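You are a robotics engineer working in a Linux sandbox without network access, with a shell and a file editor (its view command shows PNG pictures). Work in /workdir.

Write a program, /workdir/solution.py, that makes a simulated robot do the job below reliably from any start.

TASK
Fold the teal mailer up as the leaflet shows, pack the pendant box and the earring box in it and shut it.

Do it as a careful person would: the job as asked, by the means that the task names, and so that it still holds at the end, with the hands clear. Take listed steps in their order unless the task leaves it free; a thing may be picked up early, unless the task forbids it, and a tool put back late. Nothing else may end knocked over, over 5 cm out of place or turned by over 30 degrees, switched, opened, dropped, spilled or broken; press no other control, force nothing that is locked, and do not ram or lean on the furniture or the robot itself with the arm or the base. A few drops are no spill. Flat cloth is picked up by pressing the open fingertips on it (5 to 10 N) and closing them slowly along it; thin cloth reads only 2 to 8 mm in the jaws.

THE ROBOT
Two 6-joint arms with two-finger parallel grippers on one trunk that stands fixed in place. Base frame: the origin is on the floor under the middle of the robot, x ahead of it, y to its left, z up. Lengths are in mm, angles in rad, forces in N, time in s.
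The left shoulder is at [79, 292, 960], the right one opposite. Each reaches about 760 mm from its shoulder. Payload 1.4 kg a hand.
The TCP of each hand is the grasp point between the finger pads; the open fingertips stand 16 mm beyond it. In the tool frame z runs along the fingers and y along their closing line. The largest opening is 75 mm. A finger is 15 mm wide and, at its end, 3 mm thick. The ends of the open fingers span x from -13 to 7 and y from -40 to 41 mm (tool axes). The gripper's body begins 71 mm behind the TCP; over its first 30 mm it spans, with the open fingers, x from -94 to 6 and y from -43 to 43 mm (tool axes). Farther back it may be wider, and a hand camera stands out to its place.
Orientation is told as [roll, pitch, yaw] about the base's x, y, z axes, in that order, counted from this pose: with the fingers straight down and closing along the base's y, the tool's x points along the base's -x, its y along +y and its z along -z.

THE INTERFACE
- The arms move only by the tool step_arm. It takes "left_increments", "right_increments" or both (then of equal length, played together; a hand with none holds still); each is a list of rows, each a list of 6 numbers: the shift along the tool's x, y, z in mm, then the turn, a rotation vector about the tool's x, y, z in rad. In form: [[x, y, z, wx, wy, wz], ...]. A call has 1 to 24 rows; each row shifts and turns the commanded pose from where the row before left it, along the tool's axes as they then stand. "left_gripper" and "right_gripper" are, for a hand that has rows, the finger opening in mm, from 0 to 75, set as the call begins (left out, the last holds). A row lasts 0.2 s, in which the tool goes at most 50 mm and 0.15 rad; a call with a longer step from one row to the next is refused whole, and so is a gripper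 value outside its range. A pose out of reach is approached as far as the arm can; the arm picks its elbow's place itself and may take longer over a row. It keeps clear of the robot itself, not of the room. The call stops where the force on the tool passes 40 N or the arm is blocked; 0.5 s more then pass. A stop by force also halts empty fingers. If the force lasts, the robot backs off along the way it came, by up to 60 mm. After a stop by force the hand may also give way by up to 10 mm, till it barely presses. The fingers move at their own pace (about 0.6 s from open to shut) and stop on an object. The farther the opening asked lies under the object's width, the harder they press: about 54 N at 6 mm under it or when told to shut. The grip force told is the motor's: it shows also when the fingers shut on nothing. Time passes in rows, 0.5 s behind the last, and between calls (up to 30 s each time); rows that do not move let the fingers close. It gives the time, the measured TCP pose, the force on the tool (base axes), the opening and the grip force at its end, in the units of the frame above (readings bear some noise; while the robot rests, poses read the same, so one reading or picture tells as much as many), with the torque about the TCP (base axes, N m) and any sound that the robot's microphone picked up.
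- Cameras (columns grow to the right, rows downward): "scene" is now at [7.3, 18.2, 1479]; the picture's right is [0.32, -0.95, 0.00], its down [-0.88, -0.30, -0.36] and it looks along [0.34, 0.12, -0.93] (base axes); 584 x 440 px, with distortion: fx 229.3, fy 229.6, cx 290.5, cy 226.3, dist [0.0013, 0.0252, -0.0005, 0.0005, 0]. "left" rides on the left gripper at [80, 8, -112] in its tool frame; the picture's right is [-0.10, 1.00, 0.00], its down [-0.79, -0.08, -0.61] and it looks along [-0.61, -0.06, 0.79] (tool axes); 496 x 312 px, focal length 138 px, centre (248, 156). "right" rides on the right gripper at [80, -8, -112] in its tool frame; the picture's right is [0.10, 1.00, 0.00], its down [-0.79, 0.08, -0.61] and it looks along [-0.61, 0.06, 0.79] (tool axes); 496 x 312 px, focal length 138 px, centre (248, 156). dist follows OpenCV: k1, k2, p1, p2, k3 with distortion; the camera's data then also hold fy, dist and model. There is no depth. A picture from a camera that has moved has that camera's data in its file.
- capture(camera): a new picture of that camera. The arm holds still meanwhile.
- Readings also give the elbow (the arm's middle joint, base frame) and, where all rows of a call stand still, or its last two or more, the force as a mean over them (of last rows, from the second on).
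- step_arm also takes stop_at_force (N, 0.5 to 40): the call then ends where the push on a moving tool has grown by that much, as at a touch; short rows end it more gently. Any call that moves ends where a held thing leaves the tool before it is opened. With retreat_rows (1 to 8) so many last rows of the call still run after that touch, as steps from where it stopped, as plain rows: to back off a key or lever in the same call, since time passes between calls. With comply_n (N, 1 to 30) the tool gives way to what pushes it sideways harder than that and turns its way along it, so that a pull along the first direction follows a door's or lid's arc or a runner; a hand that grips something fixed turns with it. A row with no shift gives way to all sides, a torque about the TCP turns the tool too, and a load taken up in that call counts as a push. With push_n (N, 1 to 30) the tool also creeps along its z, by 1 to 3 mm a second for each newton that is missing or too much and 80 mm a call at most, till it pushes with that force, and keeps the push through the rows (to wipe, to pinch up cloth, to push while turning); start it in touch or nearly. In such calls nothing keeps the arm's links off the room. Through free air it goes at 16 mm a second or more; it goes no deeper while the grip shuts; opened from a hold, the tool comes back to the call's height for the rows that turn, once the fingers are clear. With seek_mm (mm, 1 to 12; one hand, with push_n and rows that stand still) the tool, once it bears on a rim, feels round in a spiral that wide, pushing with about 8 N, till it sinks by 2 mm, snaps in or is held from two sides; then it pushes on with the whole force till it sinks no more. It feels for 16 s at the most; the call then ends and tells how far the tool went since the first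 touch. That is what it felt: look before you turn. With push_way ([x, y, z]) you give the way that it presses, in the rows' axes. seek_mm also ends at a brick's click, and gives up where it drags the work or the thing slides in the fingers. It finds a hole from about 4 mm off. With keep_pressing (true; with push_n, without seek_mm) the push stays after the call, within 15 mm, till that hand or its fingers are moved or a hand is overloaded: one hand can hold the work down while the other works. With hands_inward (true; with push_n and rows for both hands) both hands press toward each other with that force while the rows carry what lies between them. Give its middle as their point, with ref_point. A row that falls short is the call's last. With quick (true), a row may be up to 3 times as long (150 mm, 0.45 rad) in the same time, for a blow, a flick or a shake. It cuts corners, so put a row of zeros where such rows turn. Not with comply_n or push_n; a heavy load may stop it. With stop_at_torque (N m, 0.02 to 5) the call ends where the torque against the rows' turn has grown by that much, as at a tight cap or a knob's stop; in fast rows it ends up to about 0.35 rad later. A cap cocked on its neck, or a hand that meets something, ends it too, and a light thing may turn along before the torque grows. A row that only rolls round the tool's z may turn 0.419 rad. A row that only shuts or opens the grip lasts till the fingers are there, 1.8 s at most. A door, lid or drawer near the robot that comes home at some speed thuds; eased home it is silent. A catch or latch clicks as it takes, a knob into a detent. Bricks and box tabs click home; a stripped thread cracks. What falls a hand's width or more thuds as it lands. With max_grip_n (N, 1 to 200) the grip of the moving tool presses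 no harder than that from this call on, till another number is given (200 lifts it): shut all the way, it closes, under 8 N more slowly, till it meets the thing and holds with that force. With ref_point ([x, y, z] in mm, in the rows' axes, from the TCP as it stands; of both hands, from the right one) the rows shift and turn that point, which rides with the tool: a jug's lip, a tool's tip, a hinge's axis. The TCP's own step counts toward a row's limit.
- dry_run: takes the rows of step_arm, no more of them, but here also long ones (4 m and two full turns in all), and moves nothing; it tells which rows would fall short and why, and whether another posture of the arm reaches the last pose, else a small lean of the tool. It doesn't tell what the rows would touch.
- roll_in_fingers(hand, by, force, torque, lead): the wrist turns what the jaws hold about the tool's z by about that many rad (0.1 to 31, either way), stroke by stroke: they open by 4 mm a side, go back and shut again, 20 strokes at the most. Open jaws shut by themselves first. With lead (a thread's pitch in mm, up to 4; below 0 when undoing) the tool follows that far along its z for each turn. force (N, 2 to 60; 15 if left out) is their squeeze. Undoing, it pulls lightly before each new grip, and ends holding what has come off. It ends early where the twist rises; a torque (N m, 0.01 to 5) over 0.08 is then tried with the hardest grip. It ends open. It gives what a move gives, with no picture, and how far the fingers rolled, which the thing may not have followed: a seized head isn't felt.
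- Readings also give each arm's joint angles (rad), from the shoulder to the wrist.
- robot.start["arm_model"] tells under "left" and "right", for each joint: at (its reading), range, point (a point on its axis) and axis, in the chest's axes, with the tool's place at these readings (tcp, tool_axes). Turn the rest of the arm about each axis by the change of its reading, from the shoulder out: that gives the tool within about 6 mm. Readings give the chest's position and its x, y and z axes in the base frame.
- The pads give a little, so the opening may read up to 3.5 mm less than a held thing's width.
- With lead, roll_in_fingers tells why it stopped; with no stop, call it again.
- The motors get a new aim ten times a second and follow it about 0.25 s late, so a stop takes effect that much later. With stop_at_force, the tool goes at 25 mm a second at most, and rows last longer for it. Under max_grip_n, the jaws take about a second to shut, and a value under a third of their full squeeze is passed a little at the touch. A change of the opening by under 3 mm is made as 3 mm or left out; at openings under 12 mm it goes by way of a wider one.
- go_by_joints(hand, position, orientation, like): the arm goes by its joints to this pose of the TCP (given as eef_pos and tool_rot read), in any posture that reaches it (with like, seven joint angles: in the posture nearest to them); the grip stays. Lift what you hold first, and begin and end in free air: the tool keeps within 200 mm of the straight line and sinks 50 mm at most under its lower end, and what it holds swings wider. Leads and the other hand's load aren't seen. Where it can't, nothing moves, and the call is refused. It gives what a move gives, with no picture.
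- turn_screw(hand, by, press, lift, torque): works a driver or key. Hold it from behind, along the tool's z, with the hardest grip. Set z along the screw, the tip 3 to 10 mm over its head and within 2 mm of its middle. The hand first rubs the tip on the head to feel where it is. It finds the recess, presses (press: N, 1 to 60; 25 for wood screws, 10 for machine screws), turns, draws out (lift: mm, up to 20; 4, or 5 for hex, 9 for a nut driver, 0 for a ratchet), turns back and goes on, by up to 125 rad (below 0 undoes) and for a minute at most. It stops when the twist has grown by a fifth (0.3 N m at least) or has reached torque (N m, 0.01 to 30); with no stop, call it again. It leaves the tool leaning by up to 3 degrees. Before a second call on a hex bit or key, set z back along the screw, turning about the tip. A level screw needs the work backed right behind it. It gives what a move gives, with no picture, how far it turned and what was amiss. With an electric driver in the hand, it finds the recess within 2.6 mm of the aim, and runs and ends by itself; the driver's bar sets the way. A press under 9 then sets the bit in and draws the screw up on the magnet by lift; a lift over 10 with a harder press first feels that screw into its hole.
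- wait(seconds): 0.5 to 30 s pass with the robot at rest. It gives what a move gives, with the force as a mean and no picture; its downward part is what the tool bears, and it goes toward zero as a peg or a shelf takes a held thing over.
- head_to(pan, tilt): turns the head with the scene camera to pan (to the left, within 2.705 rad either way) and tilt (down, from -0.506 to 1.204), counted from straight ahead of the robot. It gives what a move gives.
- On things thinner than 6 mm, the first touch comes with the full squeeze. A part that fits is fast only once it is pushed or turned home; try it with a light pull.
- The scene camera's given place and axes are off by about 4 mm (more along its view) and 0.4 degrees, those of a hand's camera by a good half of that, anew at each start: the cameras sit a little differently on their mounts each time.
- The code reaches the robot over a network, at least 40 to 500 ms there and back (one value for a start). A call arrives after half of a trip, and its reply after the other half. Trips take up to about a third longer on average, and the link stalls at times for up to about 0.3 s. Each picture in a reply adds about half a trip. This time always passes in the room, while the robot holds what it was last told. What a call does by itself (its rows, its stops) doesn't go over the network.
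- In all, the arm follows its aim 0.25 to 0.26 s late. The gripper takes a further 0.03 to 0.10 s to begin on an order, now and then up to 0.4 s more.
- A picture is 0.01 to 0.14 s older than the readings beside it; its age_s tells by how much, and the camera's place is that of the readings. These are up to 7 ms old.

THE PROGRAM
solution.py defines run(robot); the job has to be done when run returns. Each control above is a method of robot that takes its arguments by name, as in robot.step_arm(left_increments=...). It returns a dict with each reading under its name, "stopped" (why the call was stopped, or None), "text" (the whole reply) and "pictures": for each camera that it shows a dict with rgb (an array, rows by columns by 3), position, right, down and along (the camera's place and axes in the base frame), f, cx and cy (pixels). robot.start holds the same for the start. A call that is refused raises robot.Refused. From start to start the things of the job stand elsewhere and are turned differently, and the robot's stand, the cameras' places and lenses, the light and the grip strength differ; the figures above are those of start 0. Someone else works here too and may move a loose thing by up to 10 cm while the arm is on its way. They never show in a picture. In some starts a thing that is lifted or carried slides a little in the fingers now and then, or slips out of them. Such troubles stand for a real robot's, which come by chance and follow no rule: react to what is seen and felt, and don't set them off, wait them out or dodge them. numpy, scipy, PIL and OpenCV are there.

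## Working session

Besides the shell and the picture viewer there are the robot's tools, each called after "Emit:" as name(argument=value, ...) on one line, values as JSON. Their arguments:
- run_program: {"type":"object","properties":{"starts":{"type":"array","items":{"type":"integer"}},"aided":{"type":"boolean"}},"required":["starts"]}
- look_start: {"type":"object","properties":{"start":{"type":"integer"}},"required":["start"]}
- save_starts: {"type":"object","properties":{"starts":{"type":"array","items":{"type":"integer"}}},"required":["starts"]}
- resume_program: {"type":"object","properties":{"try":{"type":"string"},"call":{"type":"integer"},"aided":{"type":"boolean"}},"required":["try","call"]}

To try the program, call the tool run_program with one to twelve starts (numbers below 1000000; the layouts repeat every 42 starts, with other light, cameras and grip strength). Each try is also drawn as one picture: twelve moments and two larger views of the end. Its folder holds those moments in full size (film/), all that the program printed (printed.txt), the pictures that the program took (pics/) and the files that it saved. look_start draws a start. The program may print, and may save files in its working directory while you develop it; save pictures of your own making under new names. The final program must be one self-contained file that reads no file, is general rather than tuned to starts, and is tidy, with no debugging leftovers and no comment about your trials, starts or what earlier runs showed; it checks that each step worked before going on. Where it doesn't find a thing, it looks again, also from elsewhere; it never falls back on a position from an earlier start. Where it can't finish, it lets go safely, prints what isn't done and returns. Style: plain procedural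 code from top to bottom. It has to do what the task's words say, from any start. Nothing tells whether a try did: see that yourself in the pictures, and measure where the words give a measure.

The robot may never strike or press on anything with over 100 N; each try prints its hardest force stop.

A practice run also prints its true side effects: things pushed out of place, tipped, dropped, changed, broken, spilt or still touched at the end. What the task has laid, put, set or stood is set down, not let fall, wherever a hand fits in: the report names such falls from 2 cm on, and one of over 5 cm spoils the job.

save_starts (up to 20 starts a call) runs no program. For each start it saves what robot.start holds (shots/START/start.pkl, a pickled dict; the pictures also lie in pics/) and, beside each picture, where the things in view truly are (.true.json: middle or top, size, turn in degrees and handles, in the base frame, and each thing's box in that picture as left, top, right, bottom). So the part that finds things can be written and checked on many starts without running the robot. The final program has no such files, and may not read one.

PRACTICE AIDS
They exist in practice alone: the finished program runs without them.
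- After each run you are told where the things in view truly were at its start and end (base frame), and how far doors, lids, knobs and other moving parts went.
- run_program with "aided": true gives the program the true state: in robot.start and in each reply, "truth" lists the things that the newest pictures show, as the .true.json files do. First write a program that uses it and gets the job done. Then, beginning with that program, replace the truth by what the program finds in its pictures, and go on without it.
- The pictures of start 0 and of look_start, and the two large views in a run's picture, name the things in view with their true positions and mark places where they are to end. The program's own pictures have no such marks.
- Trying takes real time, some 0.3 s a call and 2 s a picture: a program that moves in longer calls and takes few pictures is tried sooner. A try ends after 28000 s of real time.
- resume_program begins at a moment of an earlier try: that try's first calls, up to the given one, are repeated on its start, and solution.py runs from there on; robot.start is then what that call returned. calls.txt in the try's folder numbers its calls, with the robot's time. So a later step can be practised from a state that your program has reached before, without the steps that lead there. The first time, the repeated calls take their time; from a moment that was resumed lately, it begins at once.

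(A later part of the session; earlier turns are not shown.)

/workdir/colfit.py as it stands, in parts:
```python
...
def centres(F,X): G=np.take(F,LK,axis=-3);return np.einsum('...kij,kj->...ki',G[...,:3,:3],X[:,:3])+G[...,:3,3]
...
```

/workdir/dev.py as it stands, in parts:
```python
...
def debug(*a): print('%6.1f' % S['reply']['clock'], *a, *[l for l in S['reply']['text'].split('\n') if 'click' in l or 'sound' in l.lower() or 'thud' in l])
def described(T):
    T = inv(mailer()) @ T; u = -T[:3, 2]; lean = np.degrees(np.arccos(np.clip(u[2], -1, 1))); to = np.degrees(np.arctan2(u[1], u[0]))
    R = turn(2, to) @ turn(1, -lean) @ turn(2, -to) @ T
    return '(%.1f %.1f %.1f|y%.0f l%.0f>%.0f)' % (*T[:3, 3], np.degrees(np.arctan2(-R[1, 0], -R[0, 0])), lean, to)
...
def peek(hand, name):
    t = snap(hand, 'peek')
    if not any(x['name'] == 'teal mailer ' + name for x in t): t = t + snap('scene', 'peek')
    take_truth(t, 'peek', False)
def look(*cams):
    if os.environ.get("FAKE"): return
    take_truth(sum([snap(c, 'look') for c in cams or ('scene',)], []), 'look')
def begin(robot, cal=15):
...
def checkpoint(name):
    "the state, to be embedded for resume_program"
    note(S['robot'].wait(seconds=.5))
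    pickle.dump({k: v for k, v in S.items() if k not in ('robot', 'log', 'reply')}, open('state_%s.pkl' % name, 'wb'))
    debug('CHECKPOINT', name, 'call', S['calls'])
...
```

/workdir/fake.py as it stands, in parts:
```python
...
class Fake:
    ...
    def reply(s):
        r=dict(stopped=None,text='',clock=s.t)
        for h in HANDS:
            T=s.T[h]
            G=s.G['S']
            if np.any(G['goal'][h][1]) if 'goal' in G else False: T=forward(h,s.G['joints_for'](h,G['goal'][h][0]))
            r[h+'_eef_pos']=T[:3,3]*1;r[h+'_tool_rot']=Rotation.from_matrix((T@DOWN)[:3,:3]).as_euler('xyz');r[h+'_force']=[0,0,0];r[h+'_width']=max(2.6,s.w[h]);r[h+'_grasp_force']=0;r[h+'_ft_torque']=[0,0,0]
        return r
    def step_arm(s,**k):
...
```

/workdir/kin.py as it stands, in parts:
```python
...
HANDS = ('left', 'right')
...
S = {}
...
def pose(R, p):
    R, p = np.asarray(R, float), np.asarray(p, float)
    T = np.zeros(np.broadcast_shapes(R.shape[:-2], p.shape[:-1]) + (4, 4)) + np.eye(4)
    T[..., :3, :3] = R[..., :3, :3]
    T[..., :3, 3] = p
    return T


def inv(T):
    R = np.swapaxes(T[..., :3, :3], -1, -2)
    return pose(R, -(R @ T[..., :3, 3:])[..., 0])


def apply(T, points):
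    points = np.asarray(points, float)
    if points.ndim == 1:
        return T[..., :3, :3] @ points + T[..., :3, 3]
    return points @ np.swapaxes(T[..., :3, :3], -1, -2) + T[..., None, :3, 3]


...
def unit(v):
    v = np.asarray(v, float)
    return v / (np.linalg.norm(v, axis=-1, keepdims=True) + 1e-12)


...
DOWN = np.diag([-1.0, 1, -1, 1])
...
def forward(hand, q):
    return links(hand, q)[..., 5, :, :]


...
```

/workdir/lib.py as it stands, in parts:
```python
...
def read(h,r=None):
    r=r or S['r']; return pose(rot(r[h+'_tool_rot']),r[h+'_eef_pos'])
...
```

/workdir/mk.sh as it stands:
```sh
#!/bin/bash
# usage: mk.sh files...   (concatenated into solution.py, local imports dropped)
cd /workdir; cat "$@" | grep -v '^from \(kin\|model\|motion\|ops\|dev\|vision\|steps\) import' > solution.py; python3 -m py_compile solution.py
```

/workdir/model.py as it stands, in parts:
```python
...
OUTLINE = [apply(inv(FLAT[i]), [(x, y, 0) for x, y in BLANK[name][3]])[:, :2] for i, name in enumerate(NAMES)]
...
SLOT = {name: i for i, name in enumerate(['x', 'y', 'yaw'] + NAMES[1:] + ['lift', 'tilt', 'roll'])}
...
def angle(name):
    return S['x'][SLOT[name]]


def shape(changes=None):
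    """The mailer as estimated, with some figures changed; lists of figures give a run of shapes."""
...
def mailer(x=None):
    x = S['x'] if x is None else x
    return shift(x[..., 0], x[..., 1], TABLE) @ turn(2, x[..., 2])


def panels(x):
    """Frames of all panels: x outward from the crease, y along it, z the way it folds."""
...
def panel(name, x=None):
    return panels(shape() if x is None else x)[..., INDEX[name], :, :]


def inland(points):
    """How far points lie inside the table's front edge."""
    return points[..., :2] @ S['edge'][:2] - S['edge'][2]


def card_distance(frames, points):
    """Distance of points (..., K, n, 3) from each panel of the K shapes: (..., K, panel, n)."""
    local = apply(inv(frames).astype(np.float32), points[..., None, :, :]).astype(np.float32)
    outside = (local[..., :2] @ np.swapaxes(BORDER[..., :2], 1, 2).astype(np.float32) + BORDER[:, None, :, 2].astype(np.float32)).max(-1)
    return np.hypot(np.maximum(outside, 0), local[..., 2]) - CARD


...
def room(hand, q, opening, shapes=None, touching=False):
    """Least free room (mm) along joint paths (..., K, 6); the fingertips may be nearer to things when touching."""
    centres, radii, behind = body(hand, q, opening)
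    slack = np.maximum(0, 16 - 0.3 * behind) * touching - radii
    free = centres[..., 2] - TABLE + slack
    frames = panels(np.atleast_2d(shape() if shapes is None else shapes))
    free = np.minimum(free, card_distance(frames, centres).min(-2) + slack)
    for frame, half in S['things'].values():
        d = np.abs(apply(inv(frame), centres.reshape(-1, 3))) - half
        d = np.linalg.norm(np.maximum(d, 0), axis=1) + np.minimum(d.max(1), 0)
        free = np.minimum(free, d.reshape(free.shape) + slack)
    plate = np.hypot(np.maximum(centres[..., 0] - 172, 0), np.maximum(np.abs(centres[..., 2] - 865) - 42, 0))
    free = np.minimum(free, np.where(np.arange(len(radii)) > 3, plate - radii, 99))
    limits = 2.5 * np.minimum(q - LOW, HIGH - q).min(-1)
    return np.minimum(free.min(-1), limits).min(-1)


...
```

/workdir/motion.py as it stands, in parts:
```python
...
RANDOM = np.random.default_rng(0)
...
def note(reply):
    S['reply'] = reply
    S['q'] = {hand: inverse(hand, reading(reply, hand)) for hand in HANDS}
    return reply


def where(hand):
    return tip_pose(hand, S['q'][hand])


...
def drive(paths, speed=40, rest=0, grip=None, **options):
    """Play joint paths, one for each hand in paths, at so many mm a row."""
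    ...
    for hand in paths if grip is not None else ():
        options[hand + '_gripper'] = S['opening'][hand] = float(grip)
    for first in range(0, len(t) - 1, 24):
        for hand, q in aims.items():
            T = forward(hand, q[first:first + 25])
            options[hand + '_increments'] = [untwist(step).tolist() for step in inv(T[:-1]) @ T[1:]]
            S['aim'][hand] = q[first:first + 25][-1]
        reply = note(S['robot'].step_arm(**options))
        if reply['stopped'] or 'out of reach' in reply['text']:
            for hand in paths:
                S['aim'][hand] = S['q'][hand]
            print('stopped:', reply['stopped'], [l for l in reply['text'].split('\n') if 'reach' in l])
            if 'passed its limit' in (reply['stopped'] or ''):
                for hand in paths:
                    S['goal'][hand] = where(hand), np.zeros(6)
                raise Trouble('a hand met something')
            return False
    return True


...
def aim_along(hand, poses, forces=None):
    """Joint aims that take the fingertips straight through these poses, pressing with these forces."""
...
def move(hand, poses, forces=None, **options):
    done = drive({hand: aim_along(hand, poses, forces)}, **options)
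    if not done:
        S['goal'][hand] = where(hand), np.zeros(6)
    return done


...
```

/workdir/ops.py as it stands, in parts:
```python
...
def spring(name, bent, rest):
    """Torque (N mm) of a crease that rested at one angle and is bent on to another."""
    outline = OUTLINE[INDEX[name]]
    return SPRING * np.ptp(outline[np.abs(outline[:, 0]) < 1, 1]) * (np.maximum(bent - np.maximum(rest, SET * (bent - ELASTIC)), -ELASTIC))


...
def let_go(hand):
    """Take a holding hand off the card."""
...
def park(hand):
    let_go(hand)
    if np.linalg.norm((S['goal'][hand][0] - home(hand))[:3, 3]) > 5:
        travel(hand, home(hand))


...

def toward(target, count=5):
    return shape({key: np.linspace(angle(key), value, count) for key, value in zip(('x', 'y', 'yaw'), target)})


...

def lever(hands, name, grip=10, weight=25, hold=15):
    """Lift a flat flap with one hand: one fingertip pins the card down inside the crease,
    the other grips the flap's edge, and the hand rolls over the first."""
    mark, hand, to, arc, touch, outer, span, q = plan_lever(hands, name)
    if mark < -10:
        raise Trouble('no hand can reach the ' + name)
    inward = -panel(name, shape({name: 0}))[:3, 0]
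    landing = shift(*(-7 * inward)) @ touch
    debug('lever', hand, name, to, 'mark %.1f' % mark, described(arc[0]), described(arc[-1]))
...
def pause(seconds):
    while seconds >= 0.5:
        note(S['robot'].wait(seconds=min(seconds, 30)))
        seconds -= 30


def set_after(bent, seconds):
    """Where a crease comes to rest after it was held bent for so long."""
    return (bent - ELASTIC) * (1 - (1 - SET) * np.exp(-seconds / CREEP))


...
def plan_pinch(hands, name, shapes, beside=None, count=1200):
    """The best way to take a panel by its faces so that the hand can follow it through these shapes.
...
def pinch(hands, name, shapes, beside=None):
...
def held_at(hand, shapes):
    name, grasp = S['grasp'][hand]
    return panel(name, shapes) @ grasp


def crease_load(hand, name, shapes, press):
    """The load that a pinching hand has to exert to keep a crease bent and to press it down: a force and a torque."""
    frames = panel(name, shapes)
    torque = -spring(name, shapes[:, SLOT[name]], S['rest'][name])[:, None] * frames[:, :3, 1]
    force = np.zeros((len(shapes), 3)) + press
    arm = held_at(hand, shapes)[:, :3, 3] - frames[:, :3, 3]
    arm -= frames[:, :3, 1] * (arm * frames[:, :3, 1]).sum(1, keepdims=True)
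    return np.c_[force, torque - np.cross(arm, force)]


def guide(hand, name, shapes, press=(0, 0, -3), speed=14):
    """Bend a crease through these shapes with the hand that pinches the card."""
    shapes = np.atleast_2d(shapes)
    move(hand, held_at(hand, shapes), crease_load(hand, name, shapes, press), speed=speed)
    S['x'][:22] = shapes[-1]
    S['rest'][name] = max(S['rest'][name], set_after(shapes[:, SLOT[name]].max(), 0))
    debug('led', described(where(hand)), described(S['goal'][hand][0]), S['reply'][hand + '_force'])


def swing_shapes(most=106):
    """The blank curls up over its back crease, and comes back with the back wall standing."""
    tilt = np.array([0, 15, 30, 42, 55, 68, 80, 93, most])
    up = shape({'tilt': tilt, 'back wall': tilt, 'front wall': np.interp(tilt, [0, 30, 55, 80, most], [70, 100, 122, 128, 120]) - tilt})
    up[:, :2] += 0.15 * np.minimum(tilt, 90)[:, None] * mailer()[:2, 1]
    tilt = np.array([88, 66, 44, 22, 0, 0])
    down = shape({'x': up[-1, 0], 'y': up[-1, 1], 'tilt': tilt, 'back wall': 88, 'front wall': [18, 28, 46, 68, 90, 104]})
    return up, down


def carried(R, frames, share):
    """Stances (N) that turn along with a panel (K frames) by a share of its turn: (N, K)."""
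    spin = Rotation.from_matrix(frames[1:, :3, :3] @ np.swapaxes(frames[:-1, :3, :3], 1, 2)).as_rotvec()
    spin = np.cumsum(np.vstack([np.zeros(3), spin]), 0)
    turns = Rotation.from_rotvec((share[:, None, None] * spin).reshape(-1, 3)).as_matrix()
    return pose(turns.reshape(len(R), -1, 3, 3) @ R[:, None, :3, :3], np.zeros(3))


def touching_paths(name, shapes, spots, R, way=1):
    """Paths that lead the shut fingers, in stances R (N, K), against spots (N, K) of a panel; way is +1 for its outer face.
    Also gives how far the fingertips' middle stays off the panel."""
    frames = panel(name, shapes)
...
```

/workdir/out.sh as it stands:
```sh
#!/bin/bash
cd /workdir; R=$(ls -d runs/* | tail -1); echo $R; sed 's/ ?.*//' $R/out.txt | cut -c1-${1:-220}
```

```bash
cd /workdir && python3 - <<'E'
s=open('model.py').read()
s=s.replace('''def card_distance(''','''RIM = [np.vstack([np.linspace(a, b, int(np.linalg.norm(b - a) / 18) + 1, endpoint=False) for a, b in zip(outline, np.roll(outline, -1, 0))])
       for outline in OUTLINE]


def box_distance(points, frame, half):
    d = np.abs(apply(inv(frame), points.reshape(-1, 3))) - half
    return (np.linalg.norm(np.maximum(d, 0), axis=1) + np.minimum(d.max(1), 0)).reshape(points.shape[:-1])


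def plate_distance(points):
    return np.hypot(np.maximum(points[..., 0] - 172, 0), np.maximum(np.abs(points[..., 2] - 865) - 42, 0))


def card_room(shapes):
    """Free room round the mailer in each of these shapes; its base has to stay on the table."""
    frames = panels(shapes)
    points = np.concatenate([apply(frames[..., i, :, :], np.c_[rim, 0 * rim[:, 0]]) for i, rim in enumerate(RIM)], -2)
    free = np.minimum(plate_distance(points).min(-1), inland(points[..., :len(RIM[0]), :]).min(-1))
    for frame, half in S['things'].values():
        free = np.minimum(free, box_distance(points, frame, half).min(-1))
    return free


def card_distance(''')
s=s.replace('''        d = np.abs(apply(inv(frame), centres.reshape(-1, 3))) - half
        d = np.linalg.norm(np.maximum(d, 0), axis=1) + np.minimum(d.max(1), 0)
        free = np.minimum(free, d.reshape(free.shape) + slack)
    plate = np.hypot(np.maximum(centres[..., 0] - 172, 0), np.maximum(np.abs(centres[..., 2] - 865) - 42, 0))
    free = np.minimum(free, np.where(np.arange(len(radii)) > 3, plate - radii, 99))
''','''        free = np.minimum(free, box_distance(centres, frame, half) + slack)
    free = np.minimum(free, np.where(np.arange(len(radii)) > 3, plate_distance(centres) - radii, 99))
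''')
open('model.py','w').write(s)
s=open('ops.py').read()
a=s.index('def toward(');b=s.index('def lever(')
s=s[:a]+'''def toward(target, count=5, start=None):
    x = np.linspace(S['x'][:3] if start is None else start, target, count, axis=-2)
    return shape({'x': x[..., 0], 'y': x[..., 1], 'yaw': x[..., 2]})


def way_to(target, count=150):
    """A place to pass on the way to target (x, y, yaw), such that the card keeps off other things, and the room that leaves."""
    start = S['x'][:3]
    vias = start + RANDOM.uniform(0, 1, (count, 1)) * (target - start) + RANDOM.normal(0, [35, 35, 10], (count, 3))
    vias[0] = (start + target) / 2
    runs = np.concatenate([toward(vias), toward(target, start=vias)], 1)
    gone = np.cumsum(np.linalg.norm(np.diff(runs[..., :3], axis=1) * [1, 1, 3], axis=2), 1)
    free = (card_room(runs[:, 1:]) - np.minimum(card_room(shape()) + 0.2 * gone, 25)).min(1)
    best = np.argmax(np.minimum(free, 0) - 0.05 * gone[:, -1])
    return vias[best], free[best]


def slide(target, weight=8):
    """Slide the flat blank to another place (x, y, yaw) under both hands."""
    via, free = way_to(target)
    debug('slide', via, free)
    run = np.vstack([toward(via, 3), toward(target, 3, via)[1:]])
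    q = press('left', ((-75, 130), (-30, 200)), weight, run)
    press('right', ((20, -100), (80, -65)), weight, run, q)
    for place in (via, target, target, target):
        paths = {}
        for hand in HANDS:
            track = apply(mailer(toward(place)) @ inv(mailer()), where(hand)[:3, 3])
            track[:, 2] = S['goal'][hand][0][2, 3]
            pull = 0.4 * weight * unit(np.gradient(track, axis=0)) - [0, 0, weight]
            paths[hand] = aim_along(hand, pose(S['goal'][hand][0], track), pull)
        drive(paths, speed=12)
        S['x'][:3] = place
        look('left', 'right', 'scene')
        if np.linalg.norm((S['x'][:3] - target) * [1, 1, 3]) < 15:
            break
    for hand in HANDS:
        S['goal'][hand] = pose(S['goal'][hand][0], [*where(hand)[:2, 3], S['goal'][hand][0][2, 3]]), S['goal'][hand][1]
        let_go(hand)


'''+s[b:]
a=s.index('def crease_load(');b=s.index('def swing_shapes(')
s=s[:a]+'''def crease_load(hand, name, shapes, press):
    """The load that a pinching hand has to exert to keep a crease bent and to press on it: a force and a torque."""
    frames = panel(name, shapes)
    torque = -spring(name, shapes[:, SLOT[name]], S['rest'][name])[:, None] * frames[:, :3, 1]
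    force = np.zeros((len(shapes), 3)) + press
    arm = held_at(hand, shapes)[:, :3, 3] - frames[:, :3, 3]
    arm -= frames[:, :3, 1] * (arm * frames[:, :3, 1]).sum(1, keepdims=True)
    return np.c_[force, torque - np.cross(arm, force)]


def guide(hand, name, shapes, press=(0, 0, -3), speed=14):
    """Bend a crease through these shapes with the hand that pinches the card."""
    shapes = np.atleast_2d(shapes)
    move(hand, held_at(hand, shapes), crease_load(hand, name, shapes, press), speed=speed)
    S['x'][:22] = shapes[-1]
    S['rest'][name] = max(S['rest'][name], set_after(shapes[:, SLOT[name]].max(), 0))
    debug('led', described(where(hand)), described(S['goal'][hand][0]), S['reply'][hand + '_force'])


def raise_walls():
    """Crease the back wall by curling the base up over it, then stand the front wall up."""
    name = 'front wall'
    up, down = swing_shapes()
    hand = pinch(['left'], name, np.vstack([up, down])[::2])
    guide(hand, name, np.linspace(shape(), up[0], 3)[1:])
    tilt = up[:, SLOT['tilt']]
    weight = np.interp(tilt, [0, 20, 65, 95], [2, 1.5, 3.5, 7])[:, None]
    press = weight * (np.interp(tilt, [0, 10, 80, 106], [0, 0.35, 0.35, 0.1])[:, None] * mailer()[:3, 1] - [0, 0, 1])
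    for part in ([1, 2], [3, 4], [5, 6], [7, 8]):
        guide(hand, name, up[part], press[part], 10)
        peek(hand, 'back wall')
    for k in range(3):
        pause(30)
        peek(hand, 'back wall')
    guide(hand, name, down[:3], (0, 0, -1.5))
    peek(hand, 'back wall')
    guide(hand, name, down[3:5])
    peek(hand, 'back wall')


'''+s[b:]
open('ops.py','w').write(s)
E
cat > x1.py <<'E'
from dev import *
def job(robot):
    begin(robot)
    slide(np.array([410, 110, -30]))
    park('right')
    look('left', 'scene')
    lever(['left'], 'front wall')
    look('left', 'scene')
    if angle('front wall') < 18: return
    checkpoint('a')
    raise_walls()
    look('left', 'right', 'scene')
    checkpoint('b')
    pause(30)
    look('left', 'right', 'scene')
E
./mk.sh kin.py model.py motion.py ops.py dev.py x1.py && python3 fake.py 15 | cut -c1-200 | grep -v TRUTH
```

```text
   0.0 slide [428.   77.5 -52.8] -31.73098454977037
   5.5 press left mark 14.4 (-30.1 153.7 4.2|y127 l16>-124) (-30.1 153.7 4.2|y127 l16>-124) [0, 0, 0]
  11.2 press right mark 14.6 (39.5 -97.1 4.1|y27 l10>36) (39.5 -97.1 4.1|y27 l10>36) [0, 0, 0]
  23.5 lever left front wall 70 mark 10.1 (-49.1 -77.0 1.5|y0 l2>-82) (-49.1 -57.1 31.7|y2 l59>94)
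  29.6 touch [2.  3.5 0. ] (-49.1 -73.2 4.1|y-0 l6>-87) [0, 0, 0]
  32.6 gripped 59.0 0 (-49.1 -75.0 1.5|y0 l2>-82) [0, 0, 0]
  35.9 rolled 59.0 (-49.1 -55.1 31.7|y2 l59>94) (-49.1 -55.1 31.7|y2 l59>94) [0, 0, 0]
  39.3 CHECKPOINT a call 25
  39.3 pinch left front wall mark 8.6 skew 0 opening 32 (49.9 -83.6 23.5|y-15 l60>-123)
  47.1 pinched 2.6 (49.9 -83.6 23.5|y-15 l60>-123) [0, 0, 0]
  48.8 led (49.9 -64.8 38.1|y-5 l34>-147) (49.9 -64.8 38.1|y-5 l34>-147) [0, 0, 0]
  51.1 led (49.9 -30.9 91.3|y2 l29>162) (49.9 -30.9 91.3|y2 l29>162) [0, 0, 0]
  53.0 led (49.9 13.0 118.9|y8 l41>135) (49.9 13.0 118.9|y8 l41>135) [0, 0, 0]
  54.9 led (49.9 57.6 133.6|y10 l46>131) (49.9 57.6 133.6|y10 l46>131) [0, 0, 0]
  56.6 led (49.9 99.4 134.2|y8 l40>137) (49.9 99.4 134.2|y8 l40>137) [0, 0, 0]
  59.5 led (49.9 -22.6 112.0|y0 l28>-180) (49.9 -22.6 112.0|y0 l28>-180) [0, 0, 0]
  61.4 led (49.9 -51.5 40.4|y0 l28>-180) (49.9 -51.5 40.4|y0 l28>-180) [0, 0, 0]
  61.4 CHECKPOINT b call 60
calls 32 cpu 3
```

```bash
cd /workdir && sed -i 's/\[410, 110, -30\]/[400, 70, -28]/' x1.py && ./mk.sh kin.py model.py motion.py ops.py dev.py x1.py && python3 fake.py 15 | cut -c1-200 | grep 'slide\|mark'
```

```text
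   0.0 slide [423.   57.5 -51.8] -26.5
   5.5 press left mark 14.4 (-30.1 153.7 4.2|y127 l16>-124) (-30.1 153.7 4.2|y127 l16>-124) [0, 0, 0]
  11.2 press right mark 14.6 (39.5 -97.1 4.1|y27 l10>36) (39.5 -97.1 4.1|y27 l10>36) [0, 0, 0]
  23.5 lever left front wall 70 mark 9.7 (39.7 -77.0 1.5|y0 l2>-87) (39.7 -57.1 32.5|y6 l59>103)
  39.3 pinch left front wall mark 8.7 skew 0 opening 32 (55.1 -84.2 23.9|y-14 l60>-121)
```

Emit:
run_program(starts=[15], aided=true)

```text
start 15: the program ran to its end; ended at 41 s after 37 calls; force stops 1, the hardest at 40 N; side effects: parcel front is still touched; picture: runs/033_start15/film.png
truly, at the start (base frame, mm): teal mailer middle [446.0, 45.0, 741.0], turned -75.0 degrees; pendant box middle [646.0, -106.0, 762.0], turned -159.0 degrees; teal mailer inside top [450.0, 46.0, 743.0], turned -75.0 degrees; earring box middle [674.0, -192.0, 761.0], turned -159.0 degrees; teal mailer left inner wall middle [398.0, 233.0, 741.0], turned to -0.0 degrees (shut 90.0, open 0.0); mailer leaflet middle [601.0, 436.0, 873.0], turned -47.0 degrees; teal mailer left wall top middle [406.0, 200.0, 741.0], turned to -0.0 degrees (shut 90.0, open 0.0); teal mailer left outer wall middle [415.0, 166.0, 741.0], turned to -0.0 degrees (shut 90.0, open 0.0); teal mailer left front ear middle [339.0, 133.0, 741.0], turned to -0.0 degrees (shut 90.0, open 0.0); teal mailer left back ear middle [497.0, 175.0, 741.0], turned to 0.0 degrees (shut 90.0, open 0.0)
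truly, at the end (base frame, mm): teal mailer middle [406.0, 54.0, 742.0], turned -35.0 degrees; pendant box middle [677.0, -93.0, 762.0], turned -171.0 degrees; teal mailer inside top [408.0, 58.0, 743.0], turned -35.0 degrees; earring box middle [687.0, -181.0, 761.0], turned -172.0 degrees; teal mailer front wall middle [359.0, -14.0, 741.0], turned to 0.1 degrees (shut 90.0, open 0.0); teal mailer right front ear middle [452.0, -77.0, 742.0], turned to 0.1 degrees (shut 90.0, open 0.0); teal mailer right outer wall middle [509.0, -17.0, 742.0], turned to 0.3 degrees (shut 90.0, open 0.0); teal mailer left front ear middle [267.0, 51.0, 742.0], turned to 0.1 degrees (shut 90.0, open 0.0); teal mailer right wall top middle [537.0, -36.0, 742.0], turned to 0.1 degrees (shut 90.0, open 0.0); teal mailer back wall middle [453.0, 123.0, 742.0], turned to -0.1 degrees (shut 90.0, open 0.0); teal mailer left outer wall middle [303.0, 125.0, 742.0], turned to 0.2 degrees (shut 90.0, open 0.0); teal mailer right inner wall middle [565.0, -56.0, 742.0], turned to 0.1 degrees (shut 90.0, open 0.0); teal mailer right back ear middle [545.0, 58.0, 742.0], turned to 0.2 degrees (shut 90.0, open 0.0); teal mailer left wall top middle [274.0, 145.0, 742.0], turned to -0.1 degrees (shut 90.0, open 0.0); teal mailer left back ear middle [359.0, 185.0, 742.0], turned to 0.2 degrees (shut 90.0, open 0.0); teal mailer left inner wall middle [246.0, 164.0, 742.0], turned to 0.0 degrees (shut 90.0, open 0.0)
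truly, parts that move: teal mailer left inner wall turns from 90 (shut) to 0 (open) degrees: -0 at the start, -0 to -0 on the way, 0 at the end; teal mailer left wall top turns from 90 (shut) to 0 (open) degrees: -0 at the start, -0.1 to -0 on the way, -0.1 at the end; teal mailer left outer wall turns from 90 (shut) to 0 (open) degrees: -0 at the start, -0 to 0.2 on the way, 0.2 at the end; teal mailer left front ear turns from 90 (shut) to 0 (open) degrees: -0 at the start, -0 to 0.1 on the way, 0.1 at the end; teal mailer left back ear turns from 90 (shut) to 0 (open) degrees: 0 at the start, 0 to 0.2 on the way, 0.2 at the end; teal mailer lid turns from 90 (shut) to 0 (open) degrees: -0 at the start, -0 to -0 on the way, -0 at the end; teal mailer back wall turns from 90 (shut) to 0 (open) degrees: -0 at the start, -0.1 to -0 on the way, -0.1 at the end; teal mailer left lid wing turns from 90 (shut) to 0 (open) degrees: 0 at the start, 0 to 0.3 on the way, 0.1 at the end
```

```bash
cd /workdir && ./out.sh
```

```text
runs/033_start15
   0.0 TRUTH  ([446.0, 45.0, 741.0], -75.0, 0) 
   0.0 slide [423.   57.5 -51.8] -26.5
   6.3 press left mark 14.4 (-30.1 153.7 4.2|y127 l16>-124) (-35.1 152.1 1.8|y126 l15>-121) [3.5, 0.0, 7.7]
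  12.7 press right mark 14.6 (39.5 -97.1 4.1|y27 l10>36) (43.7 -97.9 3.3|y28 l9>40) [-1.5, -0.7, 6.4]
  15.3 TRUTH look ([435.0, 50.0, 742.0], -62.0, 0) tf 0.5
  18.6 TRUTH look ([431.0, 54.0, 742.0], -53.0, 0) 
  21.5 TRUTH look ([407.0, 55.0, 742.0], -38.0, 0) 
stopped: None ["left hand out of reach, approached as far as the arm can: row 1 (row 1: the arm would meet the robot's body; short by 8.0 mm and 0.0 rad)"]
  22.7 TRUTH look ([407.0, 57.0, 741.0], -35.0, 0) 
stopped: None ["left hand out of reach, approached as far as the arm can: row 1 (row 1: the arm would meet the robot's body; short by 14.0 mm and 0.017 rad)"]
  29.7 TRUTH look ([409.0, 60.0, 742.0], -34.0, 0) tf 0.5 rlw 0.5
  29.7 lever left front wall 70 mark 9.4 (40.0 -77.0 1.8|y-0 l4>-140) (40.0 -57.1 32.7|y7 l60>105)
  37.5 touch [-18.6  -4.1  -1.9] (26.8 -91.1 2.5|y-0 l3>-101) [-2.1, -5.5, 13.9]
stopped: stopped in row 1 (left hand): the force on the tool passed its limit at 40 N (the readings are from after the stop); the commanded pose is now the measured one []
Traceback (most recent call last):
  File "solution.py", line 914, in run
    try: job(robot)
         ~~~^^^^^^^
  File "solution.py", line 923, in job
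    lever(['left'], 'front wall')
    ~~~~~^^^^^^^^^^^^^^^^^^^^^^^^
  File "solution.py", line 649, in lever
    move(hand, arc[0], [0, 0, -weight], grip=span - 15, max_grip_n=grip)
    ~~~~^^^^^^^^^^^^^^^^^^^^^^^^^^^^^^^^^^^^^^^^^^^^^^^^^^^^^^^^^^^^^^^^
  File "solution.py", line 398, in move
    done = drive({hand: aim_along(hand, poses, forces)}, **options)
  File "solution.py", line 370, in drive
    raise Trouble('a hand met something')
<run_path>.Trouble: a hand met something
```

```bash
cd /workdir && python3 - <<'E'
import pickle,numpy as np
np.set_printoptions(precision=1,suppress=True)
L=pickle.load(open('runs/033_start15/log.pkl','rb'))
for e in L:
    if e['cam']=='left': print(e['r']['clock'],e['q'],e['aim'])
print([e for e in L if e['r']['clock']>22][0]['r']['text'])
E
sed -n 1,40p runs/033_start15/calls.txt | cut -c1-150; cat colfit.py | head -40
```

```text
15.3 {'left': array([ -9.5,  51.5,  83.8,  34.1,   0.9, -60.6]), 'right': array([32.4, 46.2, 93.6, 38.6, -6.7, 76.8])} {'left': array([ -9.4,  51.9,  84.4,  38.1,  -1.5, -58.6]), 'right': array([32. , 46.7, 93.8, 36.6, -2.6, 76.6])}
18.6 {'left': array([ -5.1,  30. , 125.3,  14.9,   0.5, -55.8]), 'right': array([30.2, 50.4, 85.5, 42.8, -7.1, 74.6])} {'left': array([ -5.2,  30.1, 125.7,  19. ,   0.9, -54.5]), 'right': array([30.1, 51.1, 84.9, 38.4, -5.3, 75.1])}
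21.5 {'left': array([-10.2,  14.2, 152.4,   3.2,  -0.1, -59.9]), 'right': array([30.2, 53.7, 78.9, 44.9, -7.4, 74.3])} {'left': array([-10.7,  14.2, 152.8,   7. ,   1.4, -60.1]), 'right': array([30.4, 54.5, 78.3, 42.2, -6.9, 75.3])}
22.7 {'left': array([-10. ,  13.8, 153. ,   4.1,   0.6, -60.3]), 'right': array([30. , 54.6, 77.1, 45.5, -7.9, 74.3])} {'left': array([-10. ,  13.8, 153. ,   4.1,   0.6, -60.3]), 'right': array([30. , 54.6, 77.1, 45.5, -7.9, 74.3])}
29.7 {'left': array([-10. ,   4.1, 151.9,  18. ,   1.1, -59.7]), 'right': array([  4. ,  -4.9, 110.1,  68. ,   0.1, -31.5])} {'left': array([ -9.9,   3.7, 151.9,  15.3,   0.6, -60.1]), 'right': array([  3.3,  -3.4, 106.6,  72.2,   0.7, -35.1])}
clock: 22.7
left_eef_pos: [263.6, 223.5, 751.3]
left_tool_rot: [-0.143, -0.07, 0.882]
left_force: [2.8, 0.9, 2.4]
left_ft_torque: [0.05, -0.06, 0.01]
left_width: 0.0
left_grasp_force: 43.6
left_joint angles: [0.175, 0.241, 0.0, 2.67, 0.072, 1.56, 1.052]
left_elbow: [142.1, 286.0, 1216.0]
left hand out of reach, approached as far as the arm can: row 1 (row 1: the arm would meet the robot's body; short by 8.0 mm and 0.0 rad)
right_eef_pos: [423.9, -15.4, 761.3]
right_tool_rot: [0.084, 0.119, -0.765]
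right_force: [-4.0, -3.7, 6.4]
right_ft_torque: [-0.09, -0.03, -0.02]
right_width: 0.0
right_grasp_force: 41.0
right_joint angles: [0.524, 0.953, 0.0, 1.346, 0.794, 1.433, 1.297]
right_elbow: [264.0, -181.9, 1113.1]
left joints allow a turn about the tool's z of: [0.0, -0.873]
right joints allow a turn about the tool's z of: [0.698, -3.491]
chest position: [-0.2, -0.2, 960.1]
chest axes: [[1.0, 0.0, 0.0001], [0.0, 1.0, 0.0], [-0.0001, 0.0, 1.0]]
1 3.4 s step_arm
2 4.3 s step_arm
3 5.1 s step_arm
4 6.3 s step_arm
5 9.8 s step_arm
6 10.7 s step_arm
7 11.5 s step_arm
8 12.7 s step_arm
9 15.3 s step_arm
10 15.3 s capture
11 15.4 s capture
12 15.6 s capture
13 18.6 s step_arm
14 18.7 s capture
15 18.8 s capture
16 18.9 s capture
17 21.5 s step_arm
18 21.6 s capture
19 21.7 s capture
20 21.8 s capture
21 22.7 s step_arm
22 22.8 s capture
23 22.9 s capture
24 23.0 s capture
25 23.8 s step_arm
26 25.0 s step_arm
27 26.0 s step_arm
28 26.9 s step_arm
29 29.7 s step_arm
30 29.8 s capture
31 29.9 s capture
32 33.4 s step_arm
33 34.2 s step_arm
34 35.0 s step_arm
35 37.5 s step_arm
36 39.7 s step_arm
37 41.2 s step_arm
from lib import *
import util,re
from scipy.optimize import least_squares
st=util.start(15);m={h:arm_model(st,h) for h in HANDS}
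def frames(m,q):
    "frames of upper arm, forearm, wrist link, yaw link, tool"
    T,A,P=fk(m,q,True);F=[]
    u=unit(P[2]-P[1]);F.append(pose(np.stack([u,A[1],np.cross(u,A[1])],1),P[2]))
    u=unit(P[3]-P[2]);F.append(pose(np.stack([u,A[2],np.cross(u,A[2])],1),P[3]))
    u=A[4]*(1 if m['ax'][0][2]<0 else -1);F.append(pose(np.stack([u,A[3],np.cross(u,A[3])],1),P[4]))
    z=T[:3,2];F.append(pose(np.stack([u,np.cross(z,u),z],1),P[5]))
    F.append(T);return np.array(F)
SP=[(0,0,0,0,50),(1,-190,0,15,40),(1,-130,0,10,35),(1,-70,0,5,35),(1,0,0,0,40),(1,0,25,0,30),(1,0,-25,0,30),(2,0,0,0,35),(2,15,0,0,35),(2,-35,0,35,35),(3,0,0,-30,35),(3,0,0,10,33),
 (4,-44,0,-110,35),(4,-75,25,-80,22),(4,-75,-25,-80,22),(4,-10,25,-80,22),(4,-10,-25,-80,22),(4,-20,45,-50,22),(4,-20,-45,-50,22),(4,-5,38,0,12),(4,-5,-38,0,12),(4,85,0,-118,22),(4,35,0,-122,8)]
LK=np.array([s[0] for s in SP]);X0=np.array([s[1:] for s in SP],float)
def centres(F,X): G=np.take(F,LK,axis=-3);return np.einsum('...kij,kj->...ki',G[...,:3,:3],X[:,:3])+G[...,:3,3]
def gap(FL,FR,X):
    a=centres(FL,X);b=centres(FR,X)
    return (np.linalg.norm(a[...,:,None,:]-b[...,None,:,:],axis=-1)-X[:,3,None]-X[None,:,3]).min((-1,-2))
if __name__=='__main__':
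    D=pickle.load(open('runs/014_start15/dry.pkl','rb'));B=[];body=[]
    for Q,t in D:
        k=[(int(a),w,float(s)) for a,w,s in re.findall(r'\(row (\d+): (.*?); short by ([\d.]+)',t)]
        if not k: continue
        r,w,s=min(k)
        if r<6: continue
        if len(Q)==2 and 'other arm' in w: B.append([frames(m[h],(Q[h][r-1]+Q[h][r-2])/2) for h in HANDS])
        if len(Q)==1 and 'body' in w:
            h=list(Q)[0];body.append(frames(m[h],(Q[h][r-1]+Q[h][r-2])/2))
    B=np.array(B);print(B.shape);g=gap(B[:,0],B[:,1],X0);print(np.percentile(g,[2,10,50,90,98]))
    r=least_squares(lambda x:np.r_[gap(B[:,0],B[:,1],X0+x.reshape(-1,4)),.3*x],np.zeros(X0.size),loss='soft_l1',f_scale=4,max_nfev=40)
    X=X0+r.x.reshape(-1,4);print(np.percentile(gap(B[:,0],B[:,1],X),[2,10,50,90,98]));print(np.c_[LK,X].round().astype(int).tolist())
    np.save('spheres.npy',X)
    c=centres(np.array(body),X)
    for z0,z1 in ((830,900),(850,900),(870,900),(800,900)):
        dz=np.maximum(np.maximum(z0-c[...,2],c[...,2]-z1),0)
        x=np.where(dz<X[:,3],c[...,0]-np.sqrt(np.maximum(X[:,3]**2-dz**2,0)),999)[:,7:].min(1);print(z0,z1,np.percentile(x,[10,30,50,70,90]))
```

View /workdir/runs/033_start15/film.png

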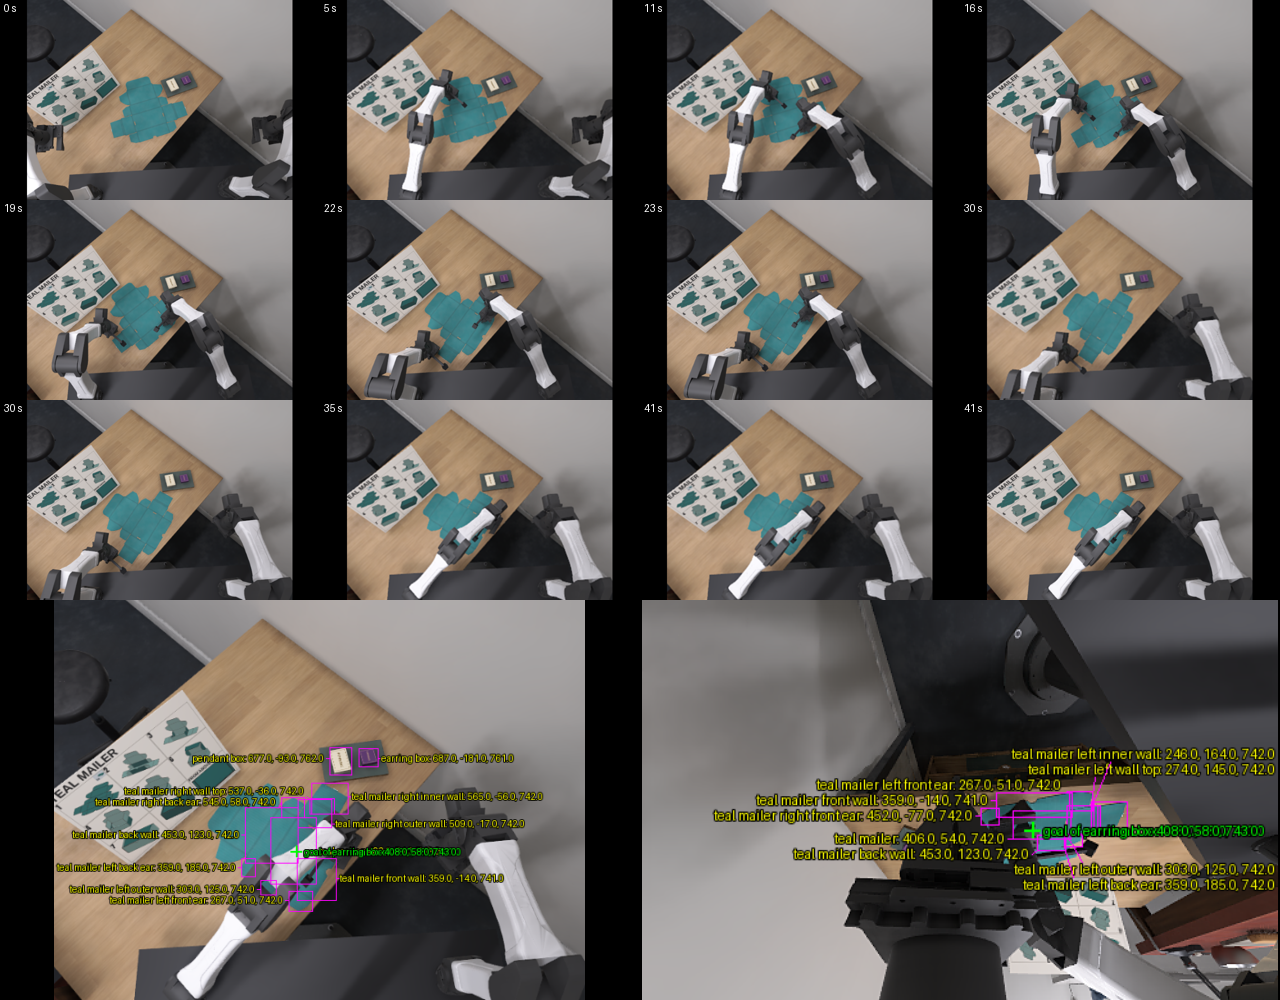

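```bash
cd /workdir && python3 - <<'E'
s=open('model.py').read()
s=s.replace("plate_distance(centres) - radii, 99))","plate_distance(centres) - radii - 12, 99))")
open('model.py','w').write(s)
s=open('ops.py').read()
s=s.replace('''def raise_walls():''','''def swing_place(count=4000):
    """Where to slide the flat blank so that the left hand can curl it."""
    here = S['x'][:3].copy()
    places = np.vstack([here, RANDOM.uniform((320, -40, -55), (490, 230, -3), (count, 3))])
    shapes = shape(dict(zip(('x', 'y', 'yaw'), places.T)))
    front = inland(apply(mailer(shapes), [[-45, -122, 0], [45, -122, 0]])).max(-1)
    cost = 0.02 * np.linalg.norm((places - here) * [1, 1, 2], axis=1) + 3 * (np.arange(count + 1) > 0) + np.maximum(28 - front, 0)
    cost += 0.08 * np.maximum(400 - places[:, 0], 0) + 0.3 * np.maximum(-32 - places[:, 2], 0) + 0.04 * np.maximum(70 - places[:, 1], 0)
    cost += 0.5 * np.maximum(20 - card_room(shapes), 0)
    best = -99, here
    for k in np.argsort(cost)[:60:6]:
        mark = 0.5 * min(way_to(places[k])[1], 0) - cost[k]
        S['x'][:4] = *places[k], 36
        run = np.vstack(swing_shapes())
        mark += 0.5 * min(card_room(run).min() - 15, 0) + plan_pinch(['left'], 'front wall', run[::2], count=400)[0]
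        S['x'][:4] = *here, 0
        debug('place', places[k], 'cost %.1f mark %.1f' % (cost[k], mark))
        best = max(best, (mark, places[k]), key=lambda entry: entry[0])
    return best[1]


def raise_walls():''')
open('ops.py','w').write(s)
s=open('motion.py').read()
s=s.replace('''        if reply['stopped'] or 'out of reach' in reply['text']:
            for hand in paths:
                S['aim'][hand] = S['q'][hand]
            print('stopped:', reply['stopped'], [l for l in reply['text'].split('\\n') if 'reach' in l])
''','''        if 'out of reach' in reply['text']:
            print('short:', [l for l in reply['text'].split('\\n') if 'reach' in l])
        if reply['stopped']:
            for hand in paths:
                S['aim'][hand] = S['q'][hand]
            print('stopped:', reply['stopped'])
''')
open('motion.py','w').write(s)
E
cat > x1.py <<'E'
from dev import *
def short_test():
    h = 'right'
    for way in ([-1, 0, -.8], [1, 0, 0]):
        a = where(h)
        d = a[:3, :3].T @ way * 40
        for k, n in ((1, 10), (-1, 10)):
            r = note(S['robot'].step_arm(right_increments=[[*(k * d), 0, 0, 0]] * (n if way[0] > 0 else 4)))
            debug('test', (where(h) - a)[:3, 3], r['stopped'], [l[:400] for l in r['text'].split('\n') if 'reach' in l])
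        T = forward(h, S['aim'][h])
        r = note(S['robot'].go_by_joints(hand=h, position=T[:3, 3].tolist(), orientation=Rotation.from_matrix((T @ DOWN)[:3, :3]).as_euler('xyz').tolist()))
        debug('joints', (where(h) - a)[:3, 3], S['q'][h] - S['aim'][h])
def job(robot):
    begin(robot)
    if not os.environ.get('FAKE'):
        park('right'); short_test()
    slide(swing_place())
    park('right')
    look('left', 'scene')
    lever(['left'], 'front wall')
    look('left', 'scene')
    if angle('front wall') < 18: return
    checkpoint('a')
    raise_walls()
    look('left', 'right', 'scene')
    checkpoint('b')
    pause(30)
    look('left', 'right', 'scene')
E
./mk.sh kin.py model.py motion.py ops.py dev.py x1.py && python3 fake.py 15 | cut -c1-200 | grep 'slide\|mark\|cpu'
```

```text
   0.0 place [409.5  70.9 -14.7] cost 5.6 mark -5.0
   0.0 place [398.8  65.9 -15.5] cost 5.9 mark -5.0
   0.0 place [434.2  61.9  -9.9] cost 6.0 mark -14.7
   0.0 place [413.3 103.4  -3.7] cost 6.2 mark -8.7
   0.0 place [403.3  57.7 -10.9] cost 6.2 mark -8.9
   0.0 place [392.6  95.3 -12.4] cost 6.5 mark -7.9
   0.0 place [403.   88.3 -17.9] cost 7.0 mark -9.5
   0.0 place [388.   79.3  -4.4] cost 7.1 mark -11.2
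   0.0 place [380.4  96.4 -19.4] cost 7.4 mark -6.9
   0.0 place [401.6  74.6 -21.2] cost 7.6 mark -10.0
   0.0 slide [347.7  76.4 -32.6] -9.065040333699558
   5.5 press left mark 14.6 (-68.9 142.3 3.8|y-0 l12>-102) (-68.9 142.3 3.8|y-0 l12>-102) [0, 0, 0]
  11.0 press right mark 14.7 (58.2 -68.3 3.8|y36 l8>35) (58.2 -68.3 3.8|y36 l8>35) [0, 0, 0]
  26.1 lever left front wall 70 mark 10.3 (-38.5 -77.0 1.5|y0 l2>-82) (-38.5 -57.1 32.0|y3 l59>97)
  41.5 pinch left front wall mark 5.3 skew 16 opening 32 (34.8 -85.5 21.6|y-12 l49>-134)
calls 32 cpu 8
```

Emit:
run_program(starts=[15], aided=true)

```text
start 15: the program ran to its end; ended at 2 s after 2 calls; force stops 0; side effects: none; picture: runs/034_start15/film.png
truly, at the start (base frame, mm): teal mailer middle [446.0, 45.0, 741.0], turned -75.0 degrees; pendant box middle [646.0, -106.0, 762.0], turned -159.0 degrees; teal mailer inside top [450.0, 46.0, 743.0], turned -75.0 degrees; earring box middle [674.0, -192.0, 761.0], turned -159.0 degrees; teal mailer left inner wall middle [398.0, 233.0, 741.0], turned to -0.0 degrees (shut 90.0, open 0.0); mailer leaflet middle [601.0, 436.0, 873.0], turned -47.0 degrees; teal mailer left wall top middle [406.0, 200.0, 741.0], turned to -0.0 degrees (shut 90.0, open 0.0); teal mailer left outer wall middle [415.0, 166.0, 741.0], turned to -0.0 degrees (shut 90.0, open 0.0); teal mailer left front ear middle [339.0, 133.0, 741.0], turned to -0.0 degrees (shut 90.0, open 0.0); teal mailer left back ear middle [497.0, 175.0, 741.0], turned to 0.0 degrees (shut 90.0, open 0.0)
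truly, at the end (base frame, mm): teal mailer middle [446.0, 45.0, 741.0], turned -75.0 degrees; pendant box middle [646.0, -106.0, 762.0], turned -159.0 degrees; teal mailer inside top [450.0, 46.0, 743.0], turned -75.0 degrees; earring box middle [674.0, -192.0, 761.0], turned -159.0 degrees; teal mailer right front ear middle [396.0, -84.0, 741.0], turned to -0.0 degrees (shut 90.0, open 0.0); teal mailer right inner wall middle [495.0, -142.0, 741.0], turned to -0.0 degrees (shut 90.0, open 0.0); teal mailer left inner wall middle [398.0, 233.0, 741.0], turned to -0.0 degrees (shut 90.0, open 0.0); teal mailer right wall top middle [487.0, -110.0, 741.0], turned to -0.0 degrees (shut 90.0, open 0.0); mailer leaflet middle [601.0, 436.0, 873.0], turned -47.0 degrees; teal mailer right outer wall middle [478.0, -76.0, 741.0], turned to -0.0 degrees (shut 90.0, open 0.0); teal mailer left wall top middle [406.0, 200.0, 741.0], turned to -0.0 degrees (shut 90.0, open 0.0); teal mailer left outer wall middle [415.0, 166.0, 741.0], turned to -0.0 degrees (shut 90.0, open 0.0); teal mailer left front ear middle [339.0, 133.0, 741.0], turned to -0.0 degrees (shut 90.0, open 0.0); teal mailer front wall middle [366.0, 24.0, 741.0], turned to 0.0 degrees (shut 90.0, open 0.0); nail brush middle [150.0, 857.0, 917.0], turned -45.0 degrees; teal mailer left back ear middle [497.0, 175.0, 741.0], turned to 0.0 degrees (shut 90.0, open 0.0)
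truly, parts that move: teal mailer left inner wall turns from 90 (shut) to 0 (open) degrees: -0 at the start, -0 to -0 on the way, -0 at the end; teal mailer left wall top turns from 90 (shut) to 0 (open) degrees: -0 at the start, -0 to -0 on the way, -0 at the end; teal mailer left outer wall turns from 90 (shut) to 0 (open) degrees: -0 at the start, -0 to -0 on the way, -0 at the end; teal mailer left front ear turns from 90 (shut) to 0 (open) degrees: -0 at the start, -0 to -0 on the way, -0 at the end; teal mailer left back ear turns from 90 (shut) to 0 (open) degrees: 0 at the start, 0 to 0 on the way, 0 at the end; teal mailer right front ear turns from 90 (shut) to 0 (open) degrees: -0 at the start, -0 to -0 on the way, -0 at the end; teal mailer right inner wall turns from 90 (shut) to 0 (open) degrees: -0 at the start, -0 to -0 on the way, -0 at the end; teal mailer right wall top turns from 90 (shut) to 0 (open) degrees: -0 at the start, -0 to -0 on the way, -0 at the end
```

```bash
cd /workdir && ./out.sh 330 | grep -v place
```

```text
runs/034_start15
   0.0 TRUTH  ([446.0, 45.0, 741.0], -75.0, 0) 
Traceback (most recent call last):
  File "solution.py", line 937, in run
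    try: job(robot)
         ~~~^^^^^^^
  File "solution.py", line 955, in job
    park('right'); short_test()
                   ~~~~~~~~~~^^
  File "solution.py", line 947, in short_test
    r = note(S['robot'].step_arm(right_increments=[[*(k * d), 0, 0, 0]] * (n if way[0] > 0 else 4)))
             ~~~~~~~~~~~~~~~~~~~^^^^^^^^^^^^^^^^^^^^^^^^^^^^^^^^^^^^^^^^^^^^^^^^^^^^^^^^^^^^^^^^^^^
Refused: row 1 steps farther than a row can; nothing moved
```

```bash
cd /workdir && sed -i 's/@ way \* 40/@ way * 36/' x1.py && ./mk.sh kin.py model.py motion.py ops.py dev.py x1.py
```

```text
(no output)
```

Emit:
run_program(starts=[15], aided=true)

```text
start 15: the program ran to its end; ended at 86 s after 48 calls; force stops 0; side effects: none; picture: runs/035_start15/film.png
truly, at the start (base frame, mm): teal mailer middle [446.0, 45.0, 741.0], turned -75.0 degrees; pendant box middle [646.0, -106.0, 762.0], turned -159.0 degrees; teal mailer inside top [450.0, 46.0, 743.0], turned -75.0 degrees; earring box middle [674.0, -192.0, 761.0], turned -159.0 degrees; teal mailer left inner wall middle [398.0, 233.0, 741.0], turned to -0.0 degrees (shut 90.0, open 0.0); mailer leaflet middle [601.0, 436.0, 873.0], turned -47.0 degrees; teal mailer left wall top middle [406.0, 200.0, 741.0], turned to -0.0 degrees (shut 90.0, open 0.0); teal mailer left outer wall middle [415.0, 166.0, 741.0], turned to -0.0 degrees (shut 90.0, open 0.0); teal mailer left front ear middle [339.0, 133.0, 741.0], turned to -0.0 degrees (shut 90.0, open 0.0); teal mailer left back ear middle [497.0, 175.0, 741.0], turned to 0.0 degrees (shut 90.0, open 0.0)
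truly, at the end (base frame, mm): teal mailer middle [413.0, 80.0, 742.0], turned -15.0 degrees; pendant box middle [646.0, -106.0, 762.0], turned -159.0 degrees; teal mailer inside top [414.0, 84.0, 743.0], turned -15.0 degrees; earring box middle [674.0, -192.0, 761.0], turned -159.0 degrees; teal mailer front wall middle [391.0, 2.0, 751.0], turned to 18.0 degrees (shut 90.0, open 0.0); teal mailer left front ear middle [283.0, 33.0, 751.0], turned to 0.3 degrees (shut 90.0, open 0.0); teal mailer left outer wall middle [293.0, 114.0, 742.0], turned to 0.2 degrees (shut 90.0, open 0.0); teal mailer back wall middle [435.0, 161.0, 742.0], turned to 0.0 degrees (shut 90.0, open 0.0); teal mailer left wall top middle [259.0, 123.0, 742.0], turned to 0.0 degrees (shut 90.0, open 0.0); teal mailer left back ear middle [326.0, 189.0, 742.0], turned to 0.7 degrees (shut 90.0, open 0.0); teal mailer right front ear middle [500.0, -27.0, 751.0], turned to 0.1 degrees (shut 90.0, open 0.0); teal mailer right outer wall middle [534.0, 47.0, 742.0], turned to 0.2 degrees (shut 90.0, open 0.0); teal mailer left inner wall middle [226.0, 132.0, 742.0], turned to 0.0 degrees (shut 90.0, open 0.0); teal mailer right back ear middle [543.0, 129.0, 742.0], turned to 0.1 degrees (shut 90.0, open 0.0); teal mailer right wall top middle [567.0, 38.0, 742.0], turned to -0.2 degrees (shut 90.0, open 0.0); teal mailer lid middle [457.0, 239.0, 742.0], turned to -0.1 degrees (shut 90.0, open 0.0)
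truly, parts that move: teal mailer left inner wall turns from 90 (shut) to 0 (open) degrees: -0 at the start, -0 to -0 on the way, 0 at the end; teal mailer left wall top turns from 90 (shut) to 0 (open) degrees: -0 at the start, -0 to -0 on the way, 0 at the end; teal mailer left outer wall turns from 90 (shut) to 0 (open) degrees: -0 at the start, -0 to 0.8 on the way, 0.2 at the end; teal mailer left front ear turns from 90 (shut) to 0 (open) degrees: -0 at the start, -0 to 0.3 on the way, 0.3 at the end; teal mailer left back ear turns from 90 (shut) to 0 (open) degrees: 0 at the start, -0.1 to 0.7 on the way, 0.7 at the end; teal mailer right front ear turns from 90 (shut) to 0 (open) degrees: -0 at the start, -0 to 0.1 on the way, 0.1 at the end; teal mailer right inner wall turns from 90 (shut) to 0 (open) degrees: -0 at the start, -0.2 to -0 on the way, -0.2 at the end; teal mailer right wall top turns from 90 (shut) to 0 (open) degrees: -0 at the start, -0.2 to -0 on the way, -0.2 at the end
```

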